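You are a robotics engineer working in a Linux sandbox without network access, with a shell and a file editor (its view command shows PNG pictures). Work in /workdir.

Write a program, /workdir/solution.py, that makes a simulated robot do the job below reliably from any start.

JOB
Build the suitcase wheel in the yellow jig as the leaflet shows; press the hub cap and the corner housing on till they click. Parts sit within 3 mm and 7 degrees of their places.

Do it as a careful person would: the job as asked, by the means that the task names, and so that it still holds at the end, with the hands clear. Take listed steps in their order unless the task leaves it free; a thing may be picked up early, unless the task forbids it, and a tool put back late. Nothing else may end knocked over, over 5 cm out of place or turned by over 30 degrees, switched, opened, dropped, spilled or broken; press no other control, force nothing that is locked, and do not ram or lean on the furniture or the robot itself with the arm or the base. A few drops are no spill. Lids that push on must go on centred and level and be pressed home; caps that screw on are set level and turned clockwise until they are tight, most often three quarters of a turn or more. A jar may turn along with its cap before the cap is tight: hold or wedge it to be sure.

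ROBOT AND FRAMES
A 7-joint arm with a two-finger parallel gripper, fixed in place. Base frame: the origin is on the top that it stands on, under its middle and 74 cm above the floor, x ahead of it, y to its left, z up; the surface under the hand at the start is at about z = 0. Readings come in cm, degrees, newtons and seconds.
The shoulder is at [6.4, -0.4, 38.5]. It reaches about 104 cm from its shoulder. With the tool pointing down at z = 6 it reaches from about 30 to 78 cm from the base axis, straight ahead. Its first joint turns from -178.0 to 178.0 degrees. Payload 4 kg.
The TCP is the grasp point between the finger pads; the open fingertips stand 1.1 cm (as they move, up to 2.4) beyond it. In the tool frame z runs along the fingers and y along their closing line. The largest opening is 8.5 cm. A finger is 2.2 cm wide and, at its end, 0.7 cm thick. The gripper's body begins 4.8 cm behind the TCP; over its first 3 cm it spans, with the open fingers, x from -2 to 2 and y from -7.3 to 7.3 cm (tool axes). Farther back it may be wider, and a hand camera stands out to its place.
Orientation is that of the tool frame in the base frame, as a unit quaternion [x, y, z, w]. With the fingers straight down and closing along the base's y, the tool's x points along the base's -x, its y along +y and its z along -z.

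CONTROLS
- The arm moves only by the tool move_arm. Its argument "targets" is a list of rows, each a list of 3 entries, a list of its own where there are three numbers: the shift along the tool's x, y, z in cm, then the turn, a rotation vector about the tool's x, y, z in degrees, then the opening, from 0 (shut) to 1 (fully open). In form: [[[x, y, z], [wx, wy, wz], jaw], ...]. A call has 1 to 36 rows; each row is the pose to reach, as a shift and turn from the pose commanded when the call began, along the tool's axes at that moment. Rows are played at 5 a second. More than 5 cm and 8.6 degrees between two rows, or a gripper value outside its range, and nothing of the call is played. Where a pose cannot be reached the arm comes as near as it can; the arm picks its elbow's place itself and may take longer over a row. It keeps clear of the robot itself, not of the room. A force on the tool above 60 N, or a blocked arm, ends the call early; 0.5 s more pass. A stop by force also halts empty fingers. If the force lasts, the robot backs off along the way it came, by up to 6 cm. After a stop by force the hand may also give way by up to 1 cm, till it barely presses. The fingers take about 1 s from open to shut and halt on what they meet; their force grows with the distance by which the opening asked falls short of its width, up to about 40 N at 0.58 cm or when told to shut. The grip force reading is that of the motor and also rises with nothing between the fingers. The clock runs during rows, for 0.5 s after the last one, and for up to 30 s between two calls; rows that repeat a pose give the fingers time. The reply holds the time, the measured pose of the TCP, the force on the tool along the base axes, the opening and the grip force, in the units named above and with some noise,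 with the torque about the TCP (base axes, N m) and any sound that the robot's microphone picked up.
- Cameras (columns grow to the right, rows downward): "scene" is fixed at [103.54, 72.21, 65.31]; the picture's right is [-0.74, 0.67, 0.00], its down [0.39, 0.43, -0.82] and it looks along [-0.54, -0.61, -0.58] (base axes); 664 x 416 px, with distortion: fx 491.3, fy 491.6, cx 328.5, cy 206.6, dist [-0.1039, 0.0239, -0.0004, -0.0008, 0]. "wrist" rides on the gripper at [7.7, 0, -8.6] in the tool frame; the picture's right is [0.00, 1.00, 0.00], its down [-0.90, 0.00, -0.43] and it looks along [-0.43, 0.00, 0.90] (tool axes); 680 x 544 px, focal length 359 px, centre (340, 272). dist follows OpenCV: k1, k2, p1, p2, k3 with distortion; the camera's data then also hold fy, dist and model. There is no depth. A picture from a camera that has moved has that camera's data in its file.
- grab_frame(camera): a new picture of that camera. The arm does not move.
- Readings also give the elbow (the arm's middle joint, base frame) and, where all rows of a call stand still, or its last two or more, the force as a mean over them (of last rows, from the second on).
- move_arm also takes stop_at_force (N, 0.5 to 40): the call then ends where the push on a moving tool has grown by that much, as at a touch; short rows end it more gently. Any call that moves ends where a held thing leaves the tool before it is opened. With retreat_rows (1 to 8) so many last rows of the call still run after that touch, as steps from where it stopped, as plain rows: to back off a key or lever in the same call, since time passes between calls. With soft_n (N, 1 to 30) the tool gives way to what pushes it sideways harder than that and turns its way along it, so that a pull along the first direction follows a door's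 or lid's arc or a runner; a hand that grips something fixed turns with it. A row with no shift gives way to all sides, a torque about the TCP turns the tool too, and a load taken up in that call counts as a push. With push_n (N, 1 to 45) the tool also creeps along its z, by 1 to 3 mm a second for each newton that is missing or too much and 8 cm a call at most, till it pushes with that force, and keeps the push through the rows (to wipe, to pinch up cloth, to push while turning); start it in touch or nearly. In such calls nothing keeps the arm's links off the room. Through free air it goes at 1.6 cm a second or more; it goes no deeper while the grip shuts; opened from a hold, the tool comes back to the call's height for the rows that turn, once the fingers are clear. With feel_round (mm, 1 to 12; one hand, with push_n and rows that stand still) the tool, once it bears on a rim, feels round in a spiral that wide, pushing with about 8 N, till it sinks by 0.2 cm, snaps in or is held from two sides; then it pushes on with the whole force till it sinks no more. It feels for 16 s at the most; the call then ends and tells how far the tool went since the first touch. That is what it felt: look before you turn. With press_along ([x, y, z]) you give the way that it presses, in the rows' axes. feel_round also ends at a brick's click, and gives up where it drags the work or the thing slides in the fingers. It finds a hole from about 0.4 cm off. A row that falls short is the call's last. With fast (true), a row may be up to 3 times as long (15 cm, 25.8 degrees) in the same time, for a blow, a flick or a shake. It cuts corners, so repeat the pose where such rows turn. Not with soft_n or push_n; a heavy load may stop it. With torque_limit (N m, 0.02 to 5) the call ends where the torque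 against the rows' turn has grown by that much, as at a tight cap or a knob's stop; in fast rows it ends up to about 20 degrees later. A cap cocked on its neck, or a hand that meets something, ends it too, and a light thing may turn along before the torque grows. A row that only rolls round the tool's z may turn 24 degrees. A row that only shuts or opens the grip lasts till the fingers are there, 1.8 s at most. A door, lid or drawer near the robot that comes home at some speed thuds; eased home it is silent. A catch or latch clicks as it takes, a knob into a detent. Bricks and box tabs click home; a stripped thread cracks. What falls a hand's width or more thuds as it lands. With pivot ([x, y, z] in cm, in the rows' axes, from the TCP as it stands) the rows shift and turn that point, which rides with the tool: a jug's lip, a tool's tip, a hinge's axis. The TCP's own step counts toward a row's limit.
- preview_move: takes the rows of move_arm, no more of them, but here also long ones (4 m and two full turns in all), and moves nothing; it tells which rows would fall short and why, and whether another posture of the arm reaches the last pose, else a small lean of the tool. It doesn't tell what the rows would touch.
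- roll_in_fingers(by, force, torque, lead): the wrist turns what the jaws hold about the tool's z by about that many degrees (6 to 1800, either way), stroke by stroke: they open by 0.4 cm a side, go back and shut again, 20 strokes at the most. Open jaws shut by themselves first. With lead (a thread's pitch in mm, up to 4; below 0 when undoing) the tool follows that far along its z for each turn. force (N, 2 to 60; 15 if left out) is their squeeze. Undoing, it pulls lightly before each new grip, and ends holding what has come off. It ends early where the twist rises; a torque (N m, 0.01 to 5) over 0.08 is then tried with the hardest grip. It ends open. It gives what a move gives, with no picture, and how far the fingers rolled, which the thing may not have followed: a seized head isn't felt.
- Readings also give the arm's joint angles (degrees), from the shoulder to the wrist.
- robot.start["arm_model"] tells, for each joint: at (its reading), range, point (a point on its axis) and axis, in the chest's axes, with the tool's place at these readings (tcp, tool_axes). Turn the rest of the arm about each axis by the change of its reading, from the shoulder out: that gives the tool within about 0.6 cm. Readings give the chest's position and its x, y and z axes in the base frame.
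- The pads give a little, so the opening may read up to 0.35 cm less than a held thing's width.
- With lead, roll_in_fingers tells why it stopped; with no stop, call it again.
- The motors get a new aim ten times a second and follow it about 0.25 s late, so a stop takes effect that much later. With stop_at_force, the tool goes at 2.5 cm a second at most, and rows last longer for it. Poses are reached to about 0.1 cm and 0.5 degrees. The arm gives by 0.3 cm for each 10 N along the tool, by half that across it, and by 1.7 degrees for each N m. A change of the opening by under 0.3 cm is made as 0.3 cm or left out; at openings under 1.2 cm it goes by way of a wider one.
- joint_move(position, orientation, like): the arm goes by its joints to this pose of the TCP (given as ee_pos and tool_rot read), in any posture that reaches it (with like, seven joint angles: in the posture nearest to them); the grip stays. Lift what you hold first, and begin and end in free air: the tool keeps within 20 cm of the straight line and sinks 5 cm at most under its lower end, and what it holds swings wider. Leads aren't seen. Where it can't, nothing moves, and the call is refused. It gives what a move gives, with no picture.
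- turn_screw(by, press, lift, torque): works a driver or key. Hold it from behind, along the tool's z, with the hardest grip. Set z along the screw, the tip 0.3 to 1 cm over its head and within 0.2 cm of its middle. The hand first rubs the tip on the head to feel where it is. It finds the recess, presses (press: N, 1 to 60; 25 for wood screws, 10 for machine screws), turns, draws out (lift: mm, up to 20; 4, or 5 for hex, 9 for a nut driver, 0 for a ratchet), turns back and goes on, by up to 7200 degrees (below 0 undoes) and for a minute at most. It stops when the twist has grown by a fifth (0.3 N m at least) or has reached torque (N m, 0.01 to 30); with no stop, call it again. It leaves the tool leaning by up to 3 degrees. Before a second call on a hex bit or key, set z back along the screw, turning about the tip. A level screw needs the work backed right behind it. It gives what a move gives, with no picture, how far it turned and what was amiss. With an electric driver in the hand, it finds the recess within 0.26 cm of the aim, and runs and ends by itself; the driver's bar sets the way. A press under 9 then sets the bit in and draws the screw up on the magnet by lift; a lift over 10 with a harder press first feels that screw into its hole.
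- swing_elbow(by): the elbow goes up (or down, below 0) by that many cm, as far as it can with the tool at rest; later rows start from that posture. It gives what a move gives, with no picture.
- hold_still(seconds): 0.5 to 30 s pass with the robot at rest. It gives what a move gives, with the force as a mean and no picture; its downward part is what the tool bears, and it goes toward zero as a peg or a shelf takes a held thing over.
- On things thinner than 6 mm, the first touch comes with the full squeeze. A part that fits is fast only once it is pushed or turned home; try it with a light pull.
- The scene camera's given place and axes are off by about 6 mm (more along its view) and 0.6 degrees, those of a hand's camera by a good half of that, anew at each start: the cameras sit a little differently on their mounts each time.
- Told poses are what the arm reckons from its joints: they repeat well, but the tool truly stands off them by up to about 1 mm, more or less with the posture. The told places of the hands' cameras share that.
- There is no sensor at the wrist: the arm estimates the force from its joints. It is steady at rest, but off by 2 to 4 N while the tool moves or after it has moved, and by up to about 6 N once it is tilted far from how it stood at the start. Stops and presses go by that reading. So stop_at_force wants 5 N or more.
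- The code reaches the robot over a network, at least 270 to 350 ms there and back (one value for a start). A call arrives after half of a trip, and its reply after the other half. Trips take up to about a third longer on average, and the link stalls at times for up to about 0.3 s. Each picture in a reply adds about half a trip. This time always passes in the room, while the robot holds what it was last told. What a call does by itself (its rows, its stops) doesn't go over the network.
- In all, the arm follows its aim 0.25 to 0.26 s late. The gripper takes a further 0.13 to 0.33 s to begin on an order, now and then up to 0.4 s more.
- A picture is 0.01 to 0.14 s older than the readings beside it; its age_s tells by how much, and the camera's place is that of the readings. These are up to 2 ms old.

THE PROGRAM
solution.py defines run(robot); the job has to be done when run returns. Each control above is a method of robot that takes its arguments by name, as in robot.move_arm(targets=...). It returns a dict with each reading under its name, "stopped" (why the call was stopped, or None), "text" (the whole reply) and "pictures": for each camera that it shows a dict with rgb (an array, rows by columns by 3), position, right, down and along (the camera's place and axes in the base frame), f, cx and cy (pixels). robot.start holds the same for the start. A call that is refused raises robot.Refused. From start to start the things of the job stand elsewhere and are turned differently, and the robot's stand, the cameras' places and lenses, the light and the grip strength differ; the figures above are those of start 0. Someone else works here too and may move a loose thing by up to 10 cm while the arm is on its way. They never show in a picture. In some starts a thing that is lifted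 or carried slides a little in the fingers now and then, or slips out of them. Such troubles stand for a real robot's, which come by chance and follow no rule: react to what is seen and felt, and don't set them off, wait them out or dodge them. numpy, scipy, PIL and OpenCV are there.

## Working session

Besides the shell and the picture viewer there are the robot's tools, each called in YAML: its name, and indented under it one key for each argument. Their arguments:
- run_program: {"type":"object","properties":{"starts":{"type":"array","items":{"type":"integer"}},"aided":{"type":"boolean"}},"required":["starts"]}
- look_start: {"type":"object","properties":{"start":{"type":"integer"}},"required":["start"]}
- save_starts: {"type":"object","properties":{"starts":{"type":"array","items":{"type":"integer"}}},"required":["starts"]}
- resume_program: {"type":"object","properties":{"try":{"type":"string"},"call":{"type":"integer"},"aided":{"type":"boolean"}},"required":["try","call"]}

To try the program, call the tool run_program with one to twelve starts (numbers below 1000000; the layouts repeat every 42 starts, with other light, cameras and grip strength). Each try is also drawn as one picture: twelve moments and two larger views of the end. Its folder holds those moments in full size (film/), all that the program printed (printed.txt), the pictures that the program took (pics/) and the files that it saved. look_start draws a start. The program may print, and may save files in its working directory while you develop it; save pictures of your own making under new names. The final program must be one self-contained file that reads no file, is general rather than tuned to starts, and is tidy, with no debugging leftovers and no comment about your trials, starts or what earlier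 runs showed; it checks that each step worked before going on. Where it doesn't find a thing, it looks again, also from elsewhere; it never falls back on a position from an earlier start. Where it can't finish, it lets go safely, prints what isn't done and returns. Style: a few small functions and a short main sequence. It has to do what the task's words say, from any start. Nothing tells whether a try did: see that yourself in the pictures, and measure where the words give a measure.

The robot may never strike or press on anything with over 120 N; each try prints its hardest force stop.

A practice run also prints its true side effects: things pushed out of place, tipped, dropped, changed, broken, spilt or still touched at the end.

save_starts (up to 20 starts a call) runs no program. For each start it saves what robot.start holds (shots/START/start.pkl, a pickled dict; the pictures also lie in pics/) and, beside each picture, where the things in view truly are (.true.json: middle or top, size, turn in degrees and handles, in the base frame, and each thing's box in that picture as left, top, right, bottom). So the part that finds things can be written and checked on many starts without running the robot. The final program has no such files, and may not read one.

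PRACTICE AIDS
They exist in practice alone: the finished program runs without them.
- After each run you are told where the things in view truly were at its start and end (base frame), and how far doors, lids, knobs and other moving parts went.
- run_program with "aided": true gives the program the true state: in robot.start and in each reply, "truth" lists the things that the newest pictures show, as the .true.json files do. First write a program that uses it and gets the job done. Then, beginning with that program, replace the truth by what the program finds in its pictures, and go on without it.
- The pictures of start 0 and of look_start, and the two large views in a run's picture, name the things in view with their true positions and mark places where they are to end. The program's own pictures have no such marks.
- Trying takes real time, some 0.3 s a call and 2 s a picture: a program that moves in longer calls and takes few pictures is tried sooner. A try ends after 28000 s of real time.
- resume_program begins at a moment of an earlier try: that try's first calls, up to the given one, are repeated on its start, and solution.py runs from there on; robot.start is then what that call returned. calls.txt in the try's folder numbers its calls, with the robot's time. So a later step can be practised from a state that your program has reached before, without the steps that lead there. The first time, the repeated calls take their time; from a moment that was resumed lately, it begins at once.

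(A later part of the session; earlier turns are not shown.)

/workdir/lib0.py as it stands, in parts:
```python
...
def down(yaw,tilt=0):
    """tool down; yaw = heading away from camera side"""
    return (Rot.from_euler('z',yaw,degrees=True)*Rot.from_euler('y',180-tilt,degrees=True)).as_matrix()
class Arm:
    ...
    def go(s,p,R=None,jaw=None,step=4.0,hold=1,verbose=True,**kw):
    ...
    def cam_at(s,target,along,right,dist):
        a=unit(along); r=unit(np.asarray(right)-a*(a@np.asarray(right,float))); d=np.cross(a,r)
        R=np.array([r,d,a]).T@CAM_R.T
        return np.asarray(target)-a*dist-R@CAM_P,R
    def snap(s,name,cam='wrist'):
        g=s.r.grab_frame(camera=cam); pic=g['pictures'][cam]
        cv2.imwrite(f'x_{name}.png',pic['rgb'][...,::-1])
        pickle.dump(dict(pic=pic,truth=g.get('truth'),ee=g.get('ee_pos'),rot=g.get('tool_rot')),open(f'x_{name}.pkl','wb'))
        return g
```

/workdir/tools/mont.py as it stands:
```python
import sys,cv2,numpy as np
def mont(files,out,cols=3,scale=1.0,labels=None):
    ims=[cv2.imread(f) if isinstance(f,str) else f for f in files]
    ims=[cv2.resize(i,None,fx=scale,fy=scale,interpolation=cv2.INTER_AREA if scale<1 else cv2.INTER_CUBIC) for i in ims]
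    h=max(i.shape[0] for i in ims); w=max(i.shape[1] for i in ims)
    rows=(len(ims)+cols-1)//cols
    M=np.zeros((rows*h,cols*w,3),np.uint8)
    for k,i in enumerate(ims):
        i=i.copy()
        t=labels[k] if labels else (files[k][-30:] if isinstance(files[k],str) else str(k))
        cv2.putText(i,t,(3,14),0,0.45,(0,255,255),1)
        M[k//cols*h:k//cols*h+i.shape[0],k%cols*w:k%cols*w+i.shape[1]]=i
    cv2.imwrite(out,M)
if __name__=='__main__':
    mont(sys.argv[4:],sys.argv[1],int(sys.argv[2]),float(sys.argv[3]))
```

run_program:
  starts: [1]
  aided: true

```text
start 1: the program ran to its end; ended at 25 s after 18 calls; force stops 0; side effects: none; picture: runs/004_start1/film.png
truly, at the start (base frame, cm): axle pin middle [63.1, 30.0, 2.7], turned -1.0 degrees; spinner wheel middle [73.3, 16.0, 0.7], turned 6.0 degrees; ball bearing middle [46.3, 34.3, 0.3], turned -141.0 degrees; wheel fork middle [57.3, 8.3, 2.5], turned 19.0 degrees; ball bearing middle [23.9, 30.4, 0.3], turned -158.0 degrees; spinner wheel middle [35.1, 31.5, 0.7], turned 161.0 degrees; hub cap middle [51.1, 35.4, 0.6], turned 22.0 degrees; corner housing middle [27.6, 13.8, 2.8], turned -156.0 degrees; wheel leaflet middle [47.8, -10.2, 13.3], turned 179.0 degrees; fork board middle [60.5, 9.2, 1.3], turned -178.0 degrees
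truly, at the end (base frame, cm): axle pin middle [63.1, 30.0, 2.7], turned -1.0 degrees; spinner wheel middle [73.3, 16.0, 0.7], turned 6.0 degrees; ball bearing middle [46.3, 34.3, 0.3], turned -141.0 degrees; wheel fork middle [57.3, 8.3, 2.5], turned 19.0 degrees; ball bearing middle [23.9, 30.4, 0.3], turned -158.0 degrees; spinner wheel middle [35.1, 31.5, 0.7], turned 161.0 degrees; hub cap middle [51.1, 35.4, 0.6], turned 22.0 degrees; corner housing middle [27.6, 13.8, 2.8], turned -156.0 degrees; fork board middle [60.5, 9.2, 1.3], turned -178.0 degrees; wheel leaflet middle [47.8, -10.2, 13.3], turned 179.0 degrees
go [48. 20. 32.] err [-0.01  0.02  0.01] rot 0.11 F [-2.2, -0.7, 0.0] gap 8.53 0.1 
clock: 1.5
ee_pos: [47.99, 20.02, 32.01]
tool_rot: [-0.001, 1.0, 0.0, 0.0]
contact_force: [-2.2, -0.7, 0.0]
torque: [0.1, -0.56, 0.01]
finger_gap: 8.53
gripper_force: 0.1
joint angles: [-1.5, 32.0, -42.7, 88.8, 22.8, 68.3, 134.6]
elbow: [27.9, -1.3, 74.4]
joints allow a turn about the tool's z of: [360.0, -80.0]
chest position: [0.0, 0.01, 38.48]
chest axes: [[1.0, 0.0001, 0.0], [-0.0001, 1.0, 0.0], [0.0, 0.0, 1.0]]
dict_keys(['stopped', 'text', 'clock', 'ee_pos', 'tool_rot', 'contact_force', 'torque', 'finger_gap', 'gripper_force', 'joint angles', 'elbow', "joints allow a turn about the tool's z of", 'chest position', 'chest axes', 'truth', 'pictures']) dict_keys([])
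taken dict_keys(['stopped', 'text', 'taken', 'truth', 'pictures'])
go [48. 22. 30.] err [-0.01  0.    0.06] rot 0.3 F [-1.1, -1.2, -1.1] gap 8.53 0.0 
[48.          7.68214247 35.96022352] [ 0.         -0.49275333 -0.87008474]
go [48.    7.68 35.96] err [ 0.06 -0.06  0.06] rot 0.42 F [-0.2, -0.5, -0.3] gap 8.53 0.0 
[58.         -5.66513819 29.35657697] [ 0.         -0.49275333 -0.87008474]
go [58.   -5.67 29.36] err [-0.02 -0.01 -0.03] rot 0.18 F [-1.2, -1.8, -0.2] gap 8.53 0.0 
[48.         -5.66513819 29.35657697] [ 0.         -0.49275333 -0.87008474]
go [48.   -5.67 29.36] err [-0.02  0.05 -0.03] rot 0.08 F [0.3, -0.2, 0.4] gap 8.53 0.0 
[38.         -5.66513819 29.35657697] [ 0.         -0.49275333 -0.87008474]
go [38.   -5.67 29.36] err [-0.03 -0.02  0.05] rot 0.17 F [-0.5, 0.5, -0.6] gap 8.53 0.0 
[38.         -0.89513819 20.35657697] [ 0.         -0.49275333 -0.87008474]
go [38.   -0.9  20.36] err [ 0.    0.02 -0.04] rot 0.17 F [-0.4, -1.0, 0.9] gap 8.53 0.2 
[48.         -0.89513819 20.35657697] [ 0.         -0.49275333 -0.87008474]
go [48.   -0.9  20.36] err [ 0.02  0.01 -0.05] rot 0.33 F [-0.5, -0.7, 0.3] gap 8.53 0.2 
[58.         -0.89513819 20.35657697] [ 0.         -0.49275333 -0.87008474]
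go [58.   -0.9  20.36] err [ 0.01 -0.03 -0.01] rot 0.18 F [-1.9, -0.3, 0.1] gap 8.53 0.1 
go [50. 20. 25.] err [-0.06  0.08  0.03] rot 0.2 F [-0.2, -1.3, -0.7] gap 8.53 0.0
```

```bash
cd /workdir; ls -R runs/004_start1 | head -70; cd runs/004_start1; python3 -c "
import cv2,sys
sys.path.append('/workdir/tools')
from mont import mont
mont([cv2.imread(f'x_leaf{k}.png')[::-1,::-1] for k in (1,2,3,6,5,4)],'/workdir/view/leaf.png',3,1)
cv2.imwrite('/workdir/view/leaf0.png',cv2.resize(cv2.imread('x_leaf0.png')[::-1,::-1],None,fx=2,fy=2,interpolation=cv2.INTER_CUBIC))
"
```

```text
runs/004_start1:
calls.txt
film
film.png
pics
printed.txt
solution.py
x_leaf0.pkl
x_leaf0.png
x_leaf1.pkl
x_leaf1.png
x_leaf2.pkl
x_leaf2.png
x_leaf3.pkl
x_leaf3.png
x_leaf4.pkl
x_leaf4.png
x_leaf5.pkl
x_leaf5.png
x_leaf6.pkl
x_leaf6.png
x_top.pkl
x_top.png

runs/004_start1/film:
00_0s.png
01_0s.png
02_6s.png
03_6s.png
04_11s.png
05_11s.png
06_17s.png
07_17s.png
08_22s.png
09_22s.png
10_25s.png
11_25s.png

runs/004_start1/pics:
000_scene.json
000_scene.png
000_wrist.json
000_wrist.png
002_wrist.json
002_wrist.png
006_wrist.json
006_wrist.png
008_wrist.json
008_wrist.png
011_wrist.json
011_wrist.png
013_wrist.json
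013_wrist.png
016_wrist.json
016_wrist.png
018_wrist.json
018_wrist.png
020_wrist.json
020_wrist.png
```

View /workdir/view/leaf.png

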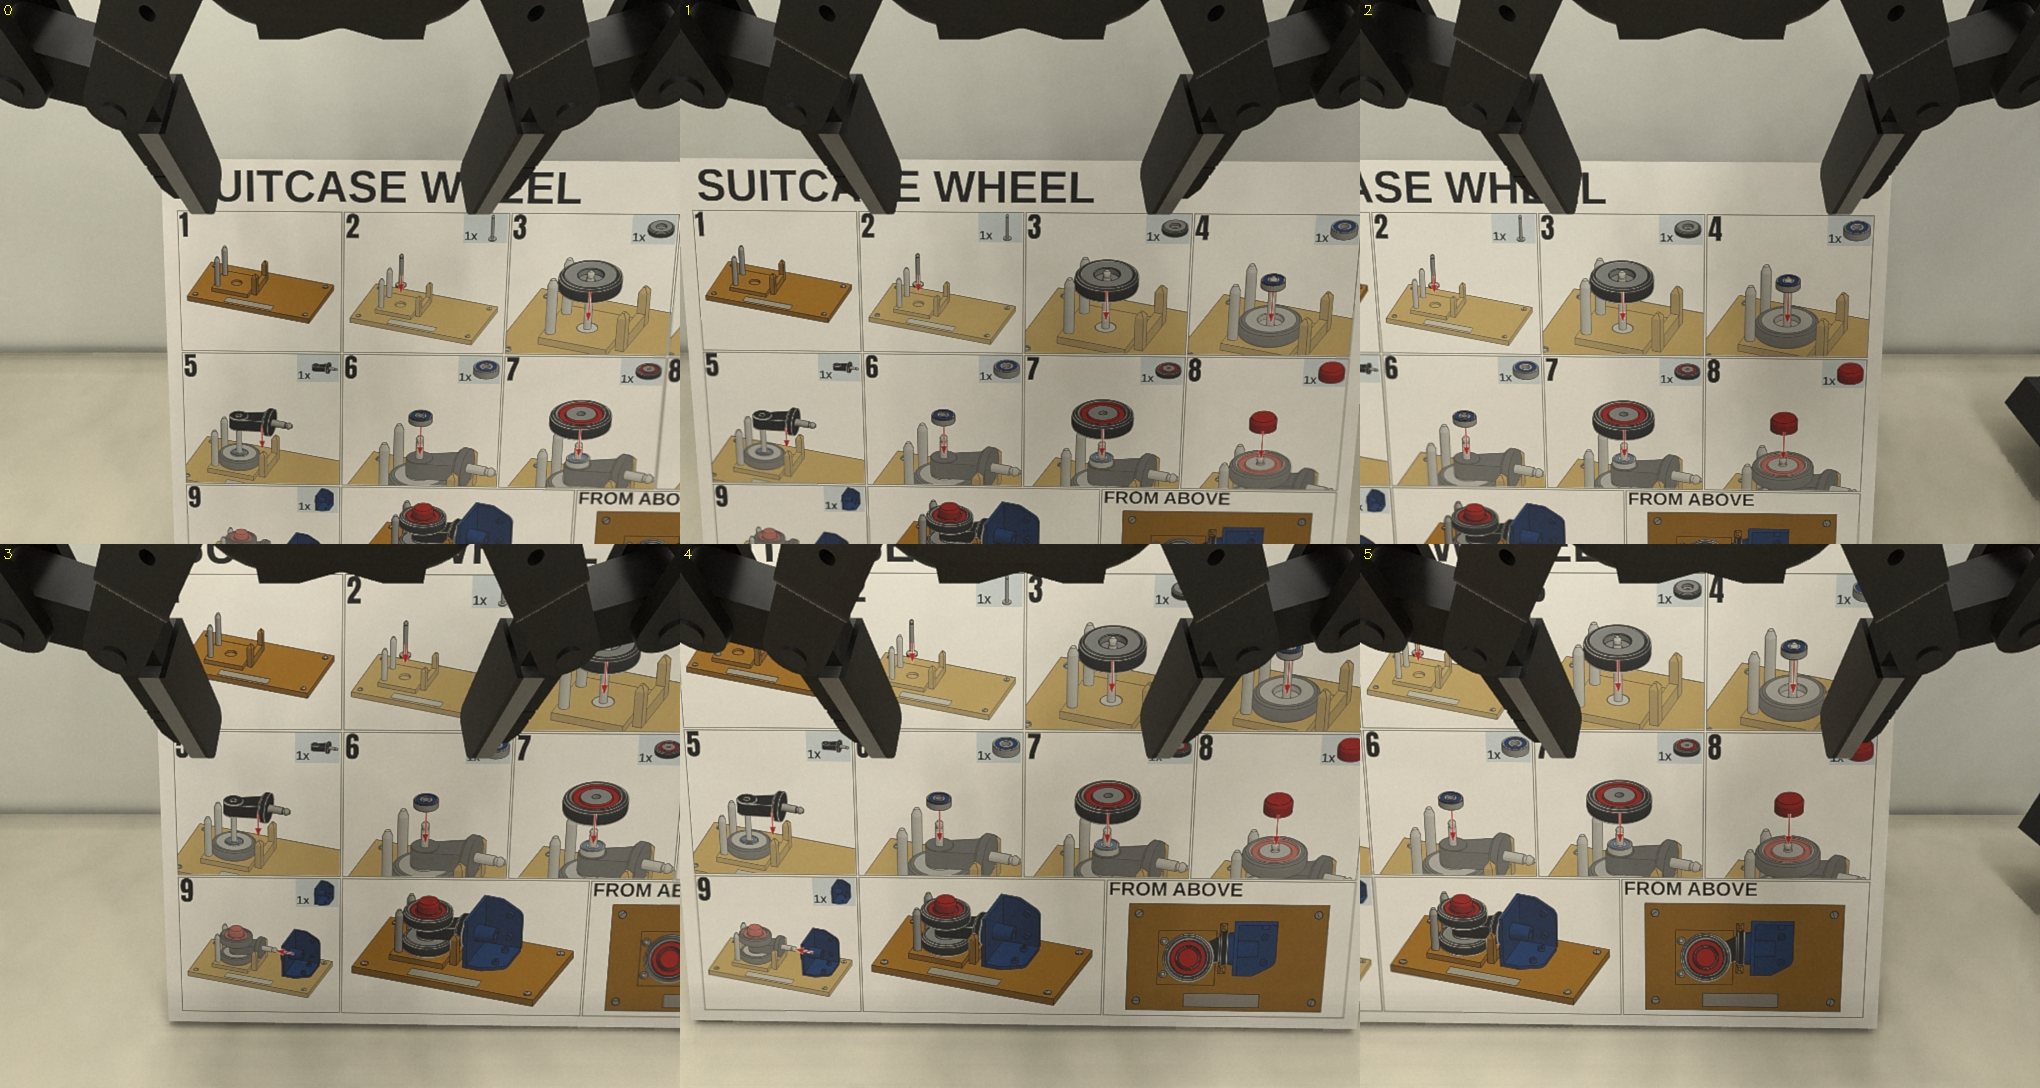

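```bash
cd /workdir
python3 -c "
import cv2,numpy as np
a=cv2.imread('runs/004_start1/x_leaf5.png')[::-1,::-1]
b=cv2.resize(a[325:480,10:660],None,fx=3,fy=3,interpolation=cv2.INTER_CUBIC)
c=cv2.resize(a[185:340,10:660],None,fx=3,fy=3,interpolation=cv2.INTER_CUBIC)
cv2.imwrite('view/a.png',np.clip(np.vstack([c,b])*1.3,0,255))
"
cat lib0.py > solution.py; cat >> solution.py <<'E'
def run(robot):
    a=Arm(robot)
    a.go([48,20,30],down(0))
    def view(name,t,yaw,el,dist):
        al=Rot.from_euler('z',yaw,degrees=True).apply([np.sin(np.radians(el)),0,-np.cos(np.radians(el))])
        right=Rot.from_euler('z',yaw,degrees=True).apply([0,1,0])
        p,R=a.cam_at(t,al,right,dist)
        dn=R@CAM_R[:,1]
        p=p+dn*dist*0.15
        print(name,p,R[:,2])
        a.go([a.p[0],a.p[1],max(a.p[2],14)],verbose=False)
        a.go([p[0],p[1],max(p[2],14)],R,verbose=False)
        a.go(p,R,hold=2)
        a.snap(name)
    J=[54,22,2]
    view('jig0',J,0,0,20)
    view('jig1',J,0,25,20)
    view('jig2',J,0,50,17)
    view('jig3',J,-90,50,17)
    view('jig4',J,-45,50,17)
    view('jig5',J,-90,5,18)
    view('jig6',J,-90,75,19)
    F=[57.3,8.3,2.5]
    view('fork0',F,-90,5,16)
    view('fork1',F,-90,50,16)
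    view('fork2',F,-70,70,17)
    view('fork3',F,10,50,16)
    view('fork4',F,10,10,16)
    view('pin0',[63.1,30,2.7],0,50,16)
    view('pin1',[63.1,30,2.7],0,10,18)
    view('wheelG',[73.3,16,1],10,35,15)
    view('cap',[49,35,0.5],30,45,14)
    view('cap1',[49,35,0.5],30,15,14)
    view('wheelR',[35.1,31.5,0.7],30,25,14)
    H=[27.6,13.8,2.8]
    view('hous0',H,24,0,18)
    view('hous1',H,24,35,18)
    view('hous2',H,-66,40,18)
    view('hous3',H,-110,45,18)
    view('hous4',H,-156,10,18)
    view('hous5',H,-156,45,18)
    a.go([a.p[0],a.p[1],20])
E
```

```text
[ WARN:0@0.100] global loadsave.cpp:1063 imwrite_ Unsupported depth image for selected encoder is fallbacked to CV_8U.
```

View /workdir/view/a.png

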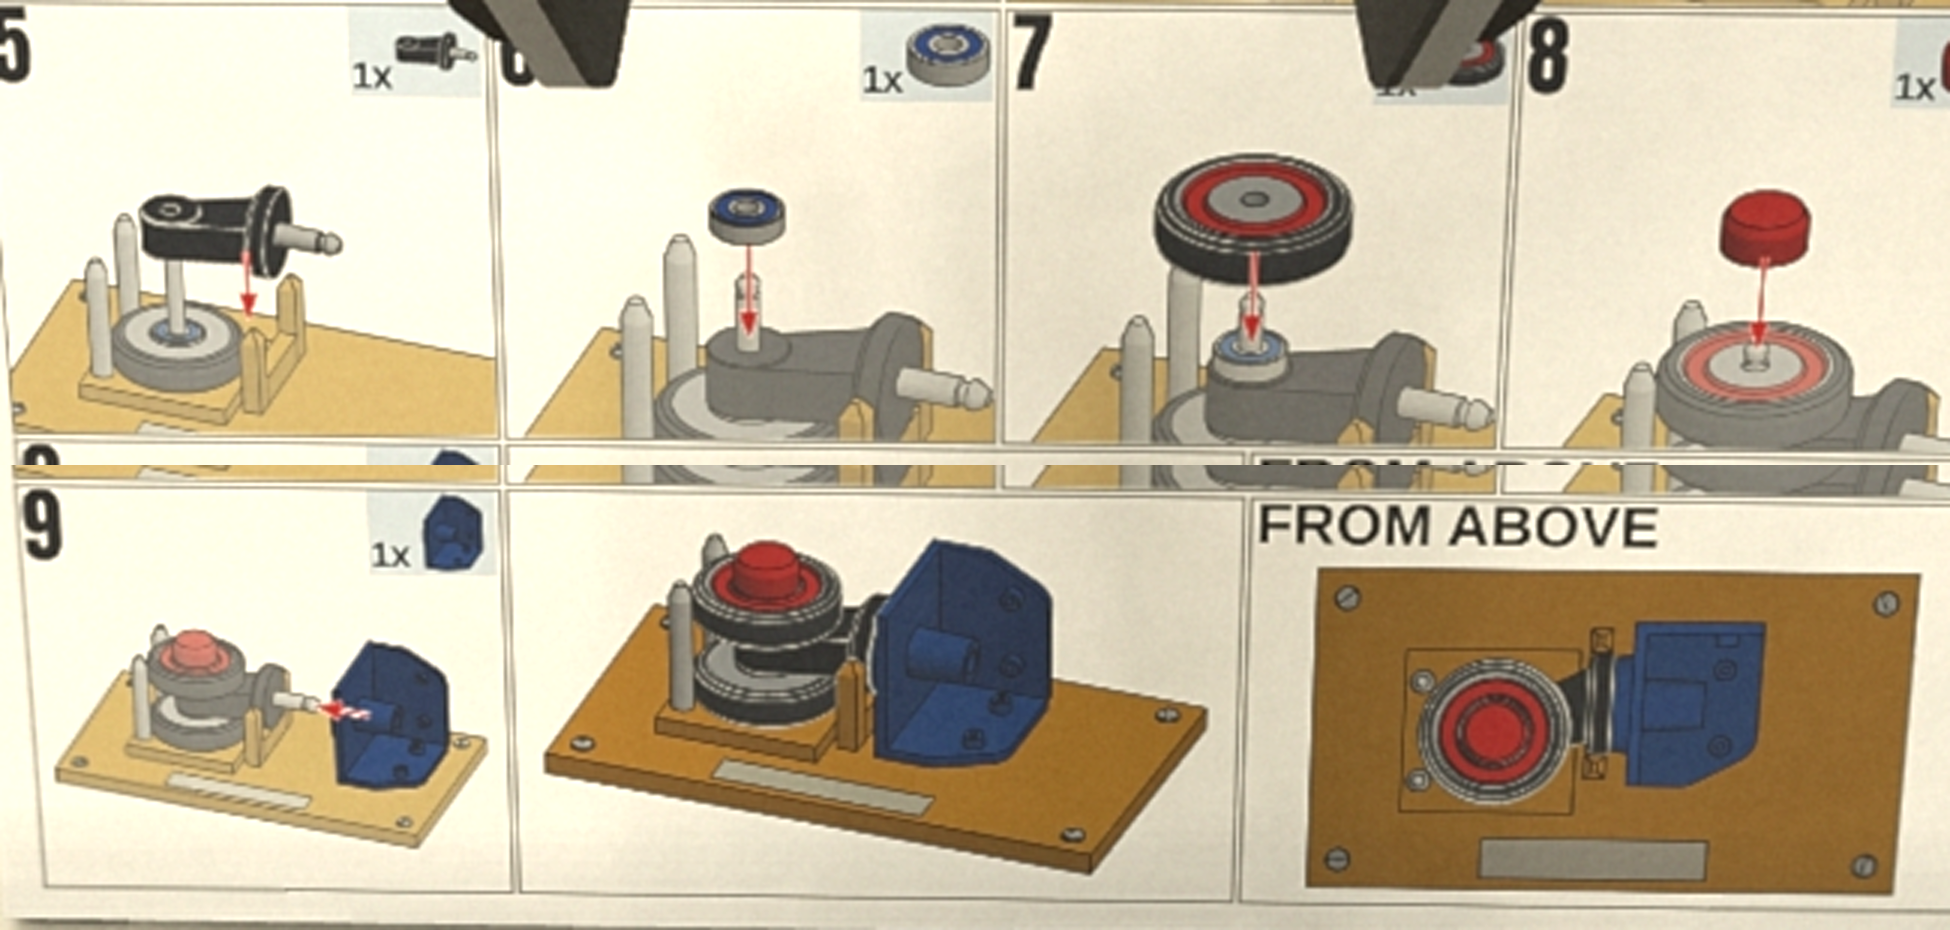

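run_program:
  starts: [1]
  aided: true

```text
start 1: the program ran to its end; ended at 154 s after 98 calls; force stops 0; side effects: none; picture: runs/005_start1/film.png
truly, at the start (base frame, cm): axle pin middle [63.1, 30.0, 2.7], turned -1.0 degrees; spinner wheel middle [73.3, 16.0, 0.7], turned 6.0 degrees; ball bearing middle [46.3, 34.3, 0.3], turned -141.0 degrees; wheel fork middle [57.3, 8.3, 2.5], turned 19.0 degrees; ball bearing middle [23.9, 30.4, 0.3], turned -158.0 degrees; spinner wheel middle [35.1, 31.5, 0.7], turned 161.0 degrees; hub cap middle [51.1, 35.4, 0.6], turned 22.0 degrees; corner housing middle [27.6, 13.8, 2.8], turned -156.0 degrees; wheel leaflet middle [47.8, -10.2, 13.3], turned 179.0 degrees; fork board middle [60.5, 9.2, 1.3], turned -178.0 degrees
truly, at the end (base frame, cm): axle pin middle [63.1, 30.0, 2.7], turned -1.0 degrees; spinner wheel middle [73.3, 16.0, 0.7], turned 6.0 degrees; ball bearing middle [46.3, 34.3, 0.3], turned -141.0 degrees; wheel fork middle [57.3, 8.3, 2.5], turned 19.0 degrees; ball bearing middle [23.9, 30.4, 0.3], turned -158.0 degrees; spinner wheel middle [35.1, 31.5, 0.7], turned 161.0 degrees; hub cap middle [51.1, 35.4, 0.6], turned 22.0 degrees; corner housing middle [27.6, 13.8, 2.8], turned -156.0 degrees; wheel leaflet middle [47.8, -10.2, 13.3], turned 179.0 degrees; fork board middle [60.5, 9.2, 1.3], turned -178.0 degrees
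.5] gap 8.53 0.0 
fork3 [57.16211482  8.27568712  9.99509527] [ 0.4087399   0.07207187 -0.90972009]
go [57.16  8.28 10.  ] err [ 0.02 -0.04  0.01] rot 0.17 F [-0.6, -0.6, 0.6] gap 8.53 0.1 
fork4 [61.93893568  9.11796952  8.33157424] [-0.26276011 -0.0463317  -0.96367204]
go [61.94  9.12  8.33] err [-0.02 -0.07 -0.02] rot 0.24 F [-1.3, 0.7, -0.6] gap 8.53 0.0 
pin0 [62.95998772 30.         10.19509527] [ 0.41504537  0.         -0.90972009]
go [62.96 30.   10.2 ] err [-0.01 -0.03  0.01] rot 0.26 F [0.3, -0.4, 0.6] gap 8.53 0.0 
pin1 [67.75860137 30.         10.55327656] [-0.2668136   0.         -0.96367204]
go [67.76 30.   10.55] err [-0.65 -0.01  3.02] rot 4.81 F [-0.7, 0.3, -0.2] gap 8.53 0.0 
wheelG [75.52108969 16.39163804  7.37076804] [ 0.1629366   0.02873012 -0.98614378]
go [75.52 16.39  7.37] err [-0.07 -0.08 -0.03] rot 0.24 F [-0.1, -0.6, -0.5] gap 8.53 0.0 
cap [50.48599026 35.85793688  6.35246256] [ 0.28940721  0.16708933 -0.94243192]
go [50.49 35.86  6.35] err [-0.04 -0.03  0.07] rot 0.27 F [-1.0, 1.1, 0.3] gap 8.53 0.1 
cap1 [52.82109594 37.20611077  4.71044438] [-0.15745099 -0.09090437 -0.98325931]
go [52.82 37.21  4.71] err [-0.03  0.03  0.1 ] rot 0.36 F [-2.0, 0.2, -0.9] gap 8.53 0.1 
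wheelR [38.22986256 33.30702699  5.6126525 ] [-0.00719275 -0.00415274 -0.99989215]
go [38.23 33.31  5.61] err [-0.04  0.07  0.13] rot 0.23 F [-0.3, -1.0, 0.1] gap 8.53 0.1 
hous0 [33.03699677 16.22070692  9.72501   ] [-0.3929159  -0.17493743 -0.9027    ]
go [33.04 16.22  9.73] err [-0.03  0.04  0.06] rot 0.37 F [-0.8, 1.3, -0.9] gap 8.53 0.0 
hous1 [28.42510385 14.1673599  11.88629571] [ 0.15114624  0.06729464 -0.98614378]
go [28.43 14.17 11.89] err [0.28 0.16 0.13] rot 3.62 F [-1.3, -1.5, -0.2] gap 8.53 0.0 
hous2 [27.64385795 13.70149344 11.93043769] [ 0.1019968  -0.22908857 -0.96797127]
go [27.64 13.7  11.93] err [0.29 0.13 0.22] rot 3.64 F [-1.0, 0.8, 1.0] gap 8.53 0.1 
hous3 [27.83543009 14.44683887 11.90509152] [-0.11429583 -0.31402523 -0.94243192]
go [27.84 14.45 11.91] err [0.34 0.13 0.19] rot 3.49 F [-0.3, 0.4, 0.4] gap 8.53 0.1 
hous4 [23.34415588 11.90517612 10.65327656] [ 0.24374636  0.10852287 -0.96367204]
go [23.34 11.91 10.65] err [2.24 1.23 3.72] rot 24.63 F [-0.6, -0.2, -1.3] gap 8.53 0.1 
hous5 [28.22884043 14.0799778  11.90509152] [-0.3052874  -0.13592271 -0.94243192]
go [28.23 14.08 11.91] err [-0.06 -0.03  0.01] rot 0.5 F [-0.4, 0.5, 0.7] gap 8.53 0.0 
go [28.23 14.08 20.  ] err [ 0.01 -0.02  0.07] rot 0.38 F [-0.1, -0.4, -1.9] gap 8.53 0.0
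```

```bash
cd /workdir/runs/005_start1; python3 -c "
import cv2,sys
sys.path.append('/workdir/tools')
from mont import mont
n=['jig0','jig1','jig2','jig3','jig5','jig6']
mont([cv2.imread(f'x_{k}.png')[:440][::-1,::-1] for k in n],'/workdir/view/a.png',3,1,n)
n=['fork0','fork1','fork2','fork3','fork4','pin0','wheelG','cap','cap1','wheelR','hous0','hous1','hous2','hous3','hous4','hous5']
mont([cv2.imread(f'x_{k}.png')[90:340,190:490][::-1,::-1] for k in n],'/workdir/view/b.png',4,1.6,n)
"
```

```text
(no output)
```

View /workdir/view/a.png

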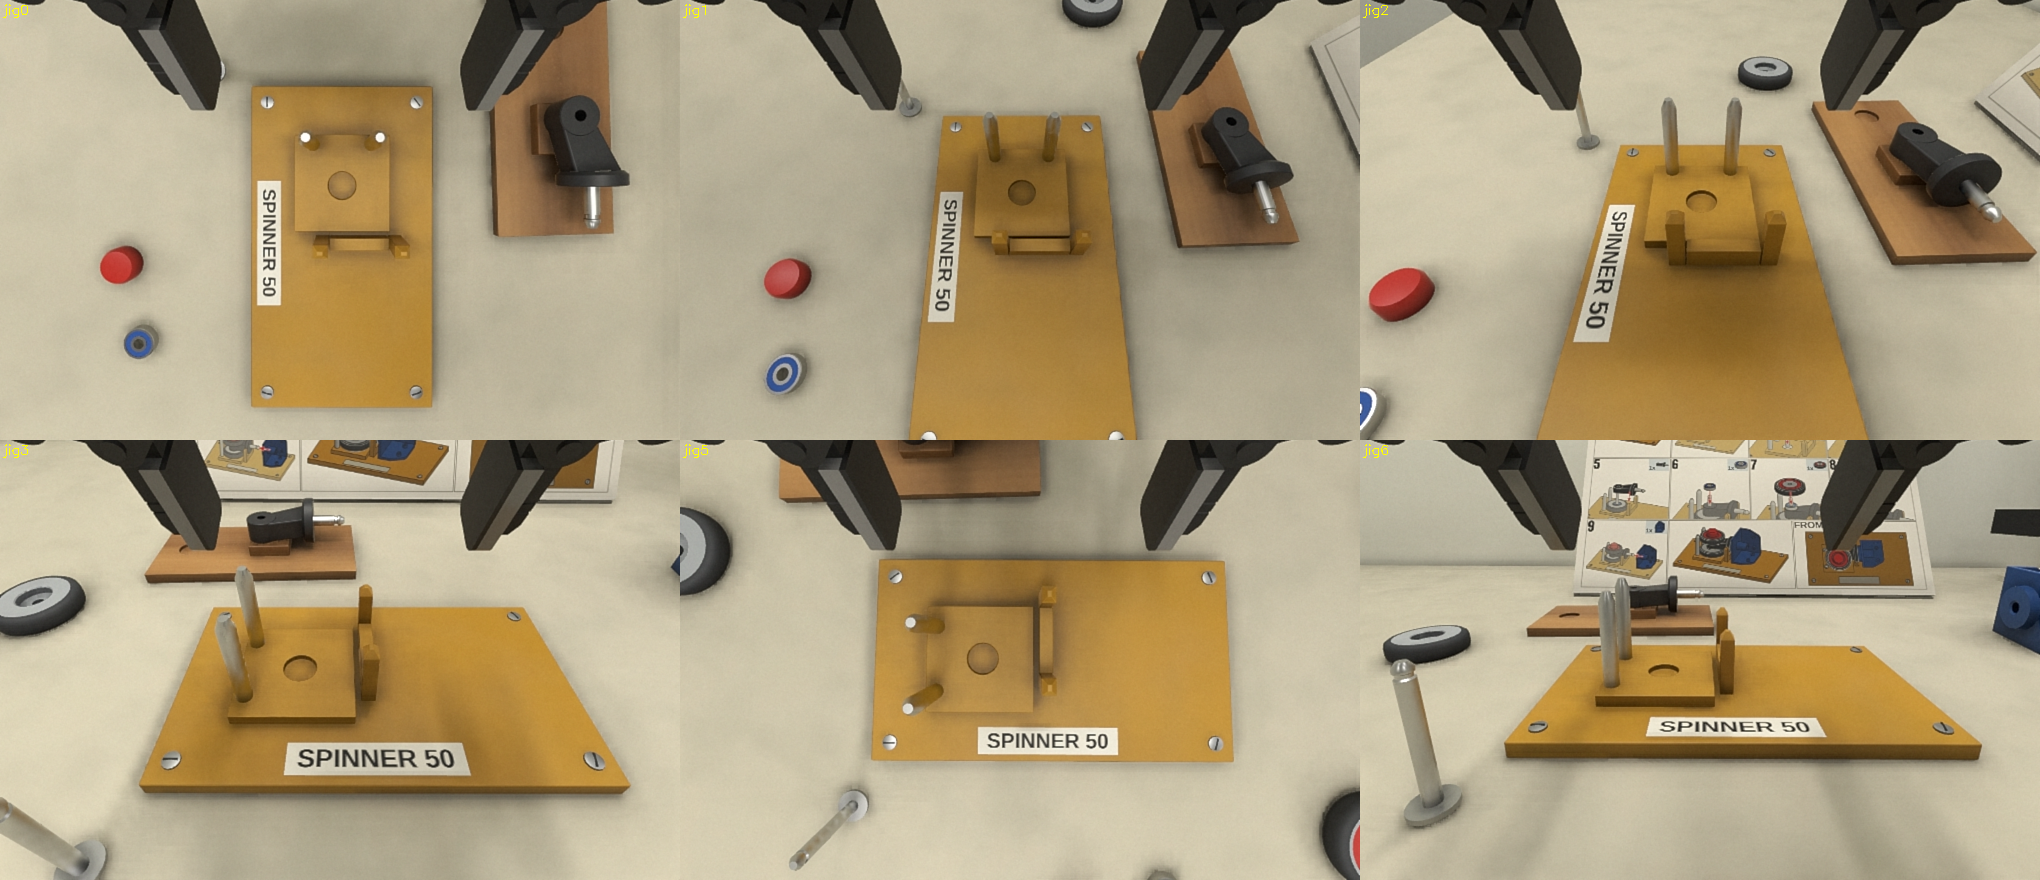

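View /workdir/view/b.png

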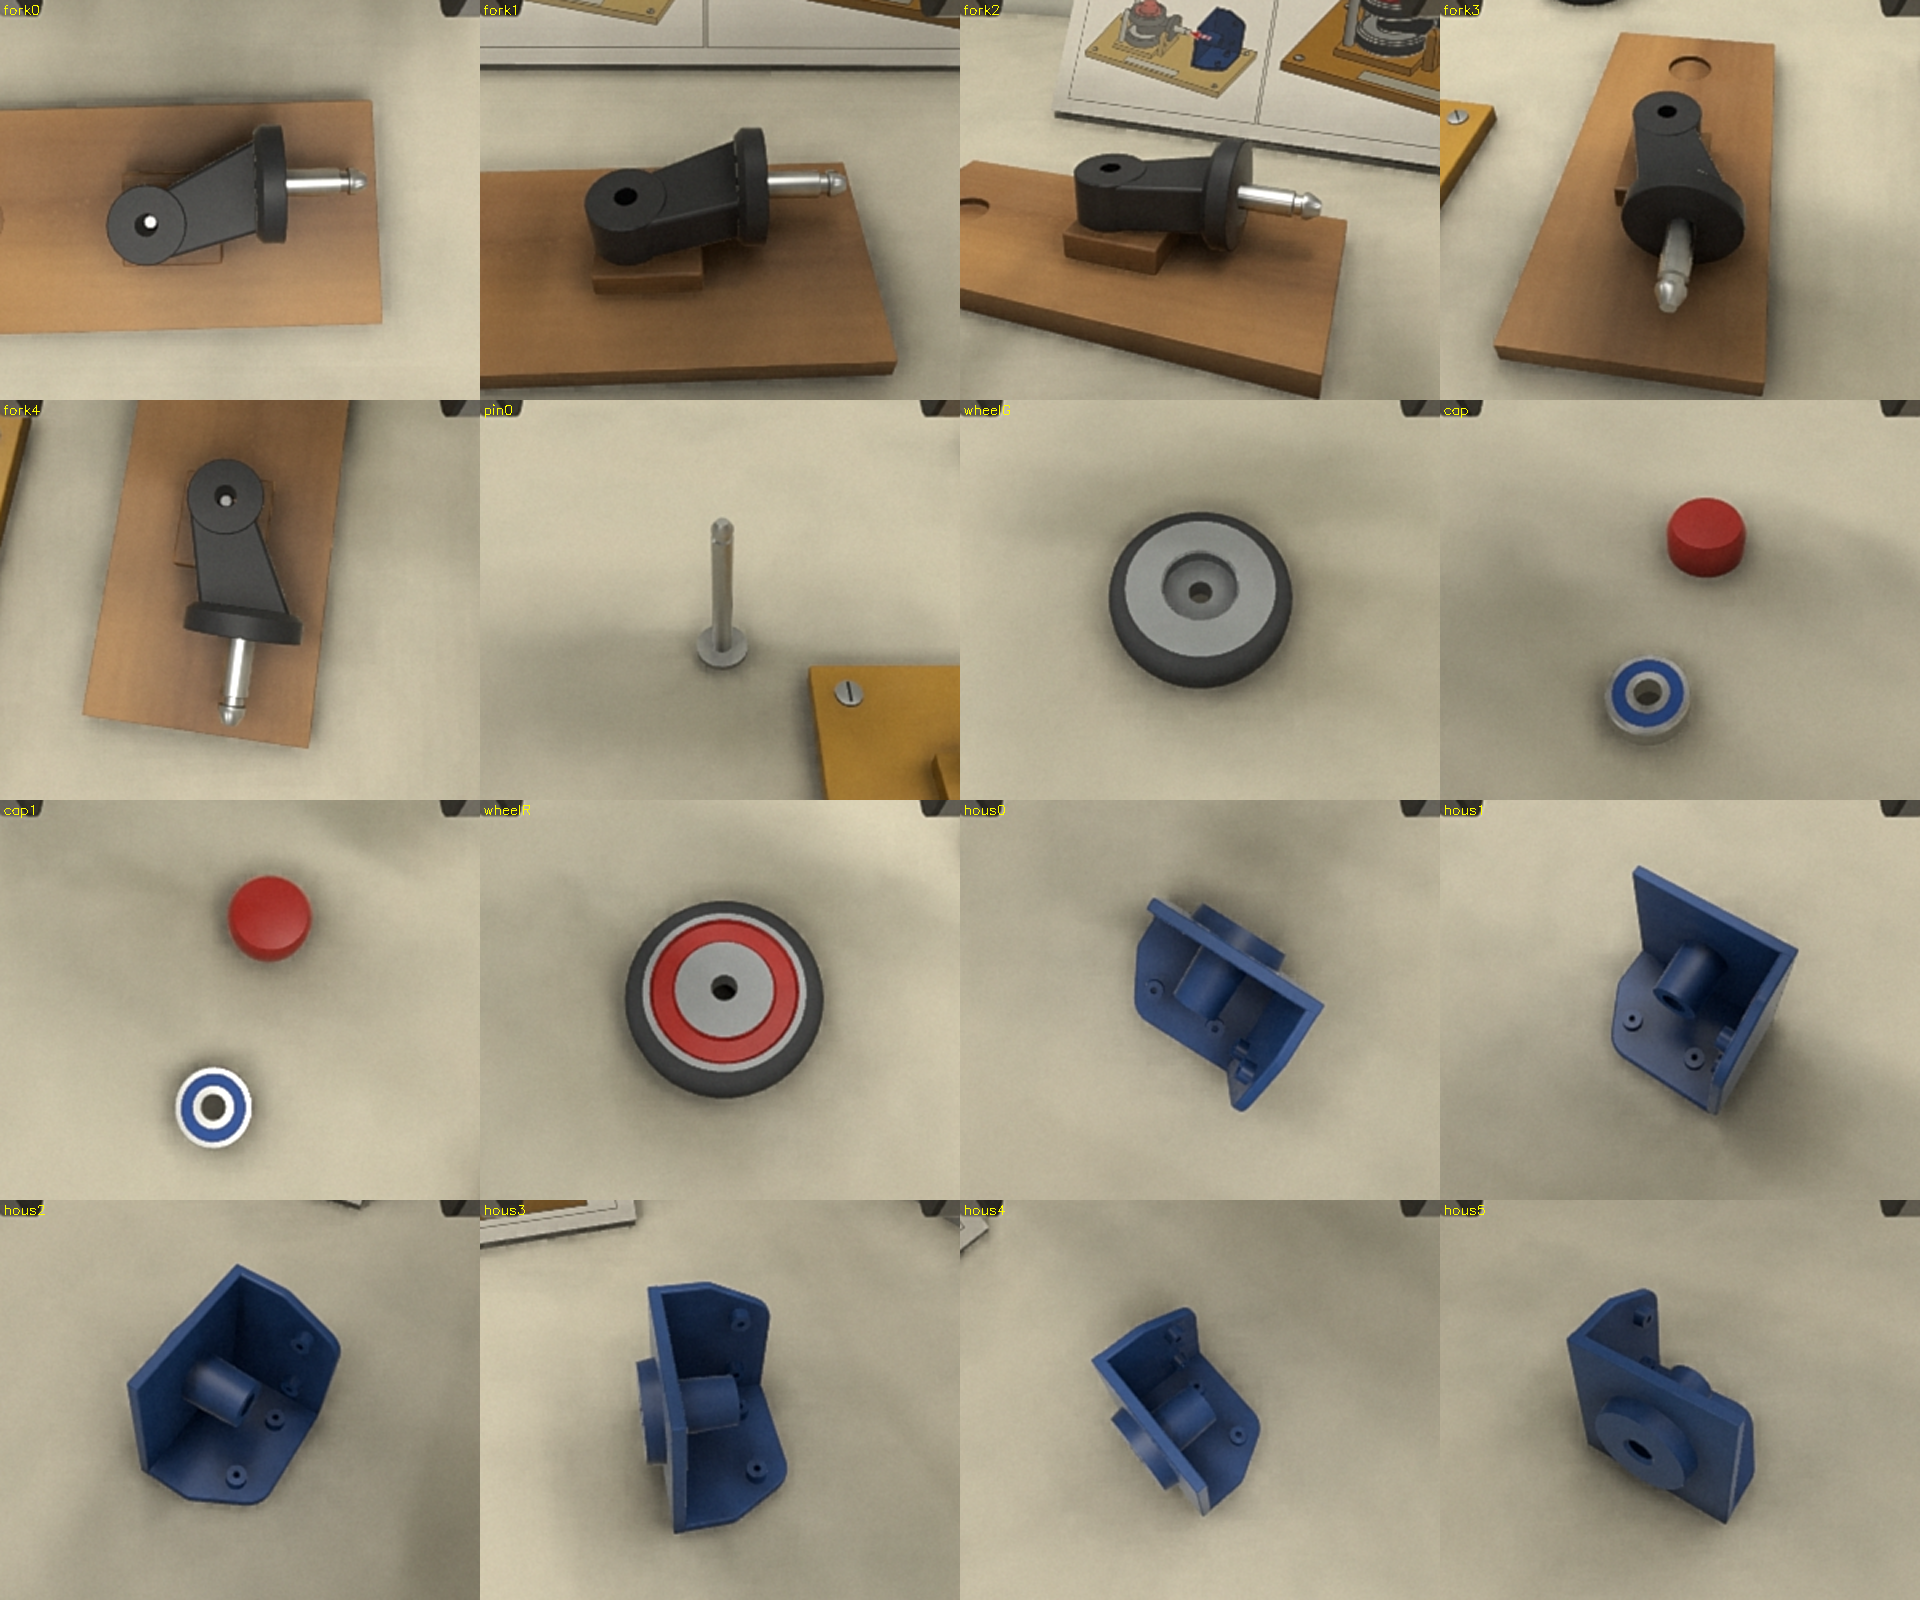

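```bash
cd /workdir; python3 -c "
import pickle,numpy as np
from scipy.spatial.transform import Rotation as Rot
np.set_printoptions(precision=3,suppress=True,linewidth=200)
for s in range(0,32,2):
    d=pickle.load(open(f'shots/{s}/start.pkl','rb'))
    w=d['pictures']['wrist'];c=d['pictures']['scene']
    R=Rot.from_quat(d['tool_rot']).as_matrix()
    print(s,w['rgb'].shape,w['f'],w['cx'],w['cy'],w.get('dist'),R.T@(w['position']-d['ee_pos']),R.T@w['along'],'|',c['rgb'].shape,c['f'],c['position'],c.get('model'),c.get('dist'), np.round(d['joint angles']))
print(d['arm_model'])
"; cat runs/005_start1/calls.txt | head -12; cat runs/005_start1/printed.txt | head -20
python3 tools/mont.py view/a.png 4 0.7 $(for i in 2 3 4 5 6 9 11 12 13 14 17 22; do echo shots/$i/pics/000_wrist.png; done)
```

```text
0 (544, 680, 3) 358.7 340.0 272.0 None [ 7.74 -0.01 -8.62] [-0.43  -0.001  0.903] | (416, 664, 3) 491.3 [103.54  72.21  65.31] radial [-0.104  0.024 -0.    -0.001  0.   ] [ 48.  23.  -9.  99.   4.  58. 123.]
2 (544, 680, 3) 358.7 340.0 272.0 None [ 7.6  -0.07 -8.61] [-0.431  0.     0.902] | (416, 664, 3) 459.6 [ 46.36 -48.1   98.39] radial [-0.104  0.024 -0.    -0.001  0.   ] [ -46.   29.    5.   89.   -3.   62. -128.]
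4 (544, 680, 3) 358.7 340.0 272.0 None [ 7.76 -0.01 -8.59] [-0.429  0.     0.903] | (416, 664, 3) 511.0 [ 36.9   39.55 106.61] radial [-0.104  0.024 -0.    -0.001  0.   ] [ 64.  24.  -9.  97.   4.  59. 106.]
6 (544, 680, 3) 358.7 340.0 272.0 None [ 7.71  0.05 -8.63] [-0.431 -0.001  0.902] | (416, 664, 3) 511.0 [-10.6   66.02 134.33] radial [-0.104  0.024 -0.    -0.001  0.   ] [ 47.  19.  -7.  98.   2.  64. 126.]
8 (544, 680, 3) 358.7 340.0 272.0 None [ 7.77 -0.03 -8.58] [-0.431  0.     0.902] | (416, 664, 3) 409.4 [56.72 37.59 98.41] radial [-0.104  0.024 -0.    -0.001  0.   ] [-37.  45. -72.  81.  42.  84. 146.]
10 (544, 680, 3) 358.7 340.0 272.0 None [ 7.6    0.025 -8.58 ] [-0.431  0.     0.902] | (416, 664, 3) 440.2 [71.12 41.54 92.85] radial [-0.104  0.024 -0.    -0.001  0.   ] [-19.  34. -55.  92.  29.  70. 138.]
12 (544, 680, 3) 358.7 340.0 272.0 None [ 7.623 -0.002 -8.615] [-0.429 -0.     0.903] | (416, 664, 3) 385.6 [51.17 46.4  99.07] radial [-0.104  0.024 -0.    -0.001  0.   ] [  28.   24.   52.   94.  -19.   72. -152.]
14 (544, 680, 3) 358.7 340.0 272.0 None [ 7.72 -0.11 -8.61] [-0.43   0.001  0.903] | (416, 664, 3) 465.9 [39.99 36.6  99.1 ] radial [-0.104  0.024 -0.    -0.001  0.   ] [ 60.  19.  -4.  92.   2.  70. 115.]
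16 (544, 680, 3) 358.7 340.0 272.0 None [ 7.627 -0.02  -8.595] [-0.429  0.001  0.903] | (416, 664, 3) 401.3 [76.52 46.56 96.08] radial [-0.104  0.024 -0.    -0.001  0.   ] [ 38.  22.  -9. 103.   4.  55. 132.]
18 (544, 680, 3) 358.7 340.0 272.0 None [ 7.66 -0.08 -8.55] [-0.431 -0.     0.902] | (416, 664, 3) 474.0 [ 59.48  51.77 103.53] radial [-0.104  0.024 -0.    -0.001  0.   ] [ 65.  15.  -5. 100.   1.  65. 110.]
20 (544, 680, 3) 358.7 340.0 272.0 None [ 7.6   0.07 -8.59] [-0.43   0.001  0.903] | (416, 664, 3) 511.0 [71.47 48.52 93.07] radial [-0.104  0.024 -0.    -0.001  0.   ] [ -9.  36. -47.  88.  27.  68. 137.]
22 (544, 680, 3) 358.7 340.0 272.0 None [ 7.71  -0.057 -8.6  ] [-0.43   0.002  0.903] | (416, 664, 3) 464.4 [43.69 17.92 63.35] radial [-0.104  0.024 -0.    -0.001  0.   ] [ -75.   20.    4.   89.   -2.   70. -100.]
24 (544, 680, 3) 358.7 340.0 272.0 None [ 7.61  0.05 -8.57] [-0.431 -0.     0.902] | (416, 664, 3) 488.9 [47.73 34.28 99.17] radial [-0.104  0.024 -0.    -0.001  0.   ] [ 57.  15.  -5.  97.   1.  68. 118.]
26 (544, 680, 3) 358.7 340.0 272.0 None [ 7.73   0.077 -8.58 ] [-0.431 -0.001  0.902] | (416, 664, 3) 478.8 [40.52 48.2  97.75] radial [-0.104  0.024 -0.    -0.001  0.   ] [-17.  31. -52.  87.  25.  74. 142.]
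28 (544, 680, 3) 358.7 340.0 272.0 None [ 7.59  -0.005 -8.61 ] [-0.429  0.     0.903] | (416, 664, 3) 511.0 [ 36.66  45.73 100.33] radial [-0.104  0.024 -0.    -0.001  0.   ] [-15.  28. -54.  88.  24.  75. 139.]
30 (544, 680, 3) 358.7 340.0 272.0 None [ 7.693 -0.073 -8.606] [-0.431 -0.     0.902] | (416, 664, 3) 475.6 [82.62 53.87 98.12] radial [-0.104  0.024 -0.    -0.001  0.   ] [ 48.  18.  -8. 107.   3.  54. 123.]
{'at': [47.79, 18.39, -7.91, 107.23, 3.08, 54.49, 122.89], 'range': [[-175.0, 175.0], [-126.0, 126.0], [-175.0, 175.0], [2.0, 145.0], [-175.0, 175.0], [-117.0, 117.0], [-175.0, 175.0]], 'point': [[6.0, 0.0, -12.83], [6.4, -0.36, 0.0], [11.33, 4.13, 19.97], [15.27, 9.41, 39.96], [23.98, 24.02, 27.9], [28.66, 31.28, 21.76], [28.66, 31.31, 5.02]], 'axis': [[0.0, 0.0, 1.0], [-0.7407, 0.6719, 0.0], [-0.212, -0.2337, -0.9489], [-0.8213, 0.5688, 0.0434], [-0.4431, -0.6839, 0.5796], [-0.8394, 0.5435, -0.0004], [-0.0012, -0.0011, 1.0]], 'slides': [False, False, False, False, False, False, False], 'tcp': [28.68, 31.32, -9.19], 'tool_axes': [[-1.0, 0.0005, -0.0012], [0.0005, 1.0, 0.0011], [0.0012, 0.0011, -1.0]]}
1 1.7 s move_arm
2 3.1 s move_arm
3 5.6 s move_arm
4 7.1 s move_arm
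5 7.5 s grab_frame
6 9.1 s move_arm
7 11.1 s move_arm
8 12.6 s move_arm
9 13.0 s grab_frame
10 14.5 s move_arm
11 16.7 s move_arm
12 18.3 s move_arm
go [48. 20. 30.] err [-0.03  0.01  0.  ] rot 0.16 F [-2.1, -0.9, -0.1] gap 8.53 0.1 
jig0 [60.2514899 22.        10.92501  ] [-0.4301  0.     -0.9027]
go [60.25 22.   10.93] err [-0.01  0.    0.02] rot 0.13 F [-0.6, 0.3, -0.1] gap 8.53 0.1 
jig1 [55.89390176 22.         12.73079986] [-0.00830547  0.         -0.99989215]
go [55.89 22.   12.73] err [-0.05 -0.02  0.08] rot 0.17 F [-0.9, -0.7, -0.3] gap 8.53 0.0 
jig2 [53.19034727 22.         10.25277269] [ 0.41504537  0.         -0.90972009]
go [53.19 22.   10.25] err [-0.01  0.   -0.01] rot 0.25 F [-0.8, -1.0, 0.2] gap 8.53 0.0 
jig3 [54.         22.80965273 10.25277269] [ 9.21585847e-17 -4.15045368e-01 -9.09720090e-01]
go [54.   22.81 10.25] err [-0.05  0.    0.02] rot 0.16 F [-0.8, -1.2, 0.7] gap 8.53 0.1 
jig4 [53.42748907 22.57251093 10.25277269] [ 0.29348139 -0.29348139 -0.90972009]
go [53.43 22.57 10.25] err [ 0.03 -0.03  0.01] rot 0.15 F [-0.7, -1.3, -2.6] gap 8.53 0.2 
jig5 [54.         16.67466786  9.4173686 ] [-7.76685051e-17  3.49787851e-01 -9.36750639e-01]
go [54.   16.67  9.42] err [ 0.02 -0.01  0.02] rot 0.2 F [-0.7, 0.5, 0.2] gap 8.53 0.1 
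jig6 [54.         28.07578435  9.94475145] [ 1.68892272e-16 -7.60623172e-01 -6.49080650e-01]
go [54.   28.08  9.94] err [ 0.04 -0.08  0.01] rot 0.29 F [1.4, -0.2, -0.6] gap 8.53 0.1 
fork0 [57.3         3.09917094  7.89883632] [-7.76685051e-17  3.49787851e-01 -9.36750639e-01]
go [57.3  3.1  7.9] err [0.01 0.03 0.  ] rot 0.26 F [-1.6, -0.3, 0.3] gap 8.53 0.1 
fork1 [57.3         8.44001228  9.99509527] [ 9.21585847e-17 -4.15045368e-01 -9.09720090e-01]
go [57.3   8.44 10.  ] err [-0.02 -0.   -0.05] rot 0.3 F [-1.5, -0.4, 0.5] gap 8.53 0.1 
fork2 [56.07439161 11.66733136  9.97815205] [ 0.23981005 -0.65887268 -0.71290338]
```

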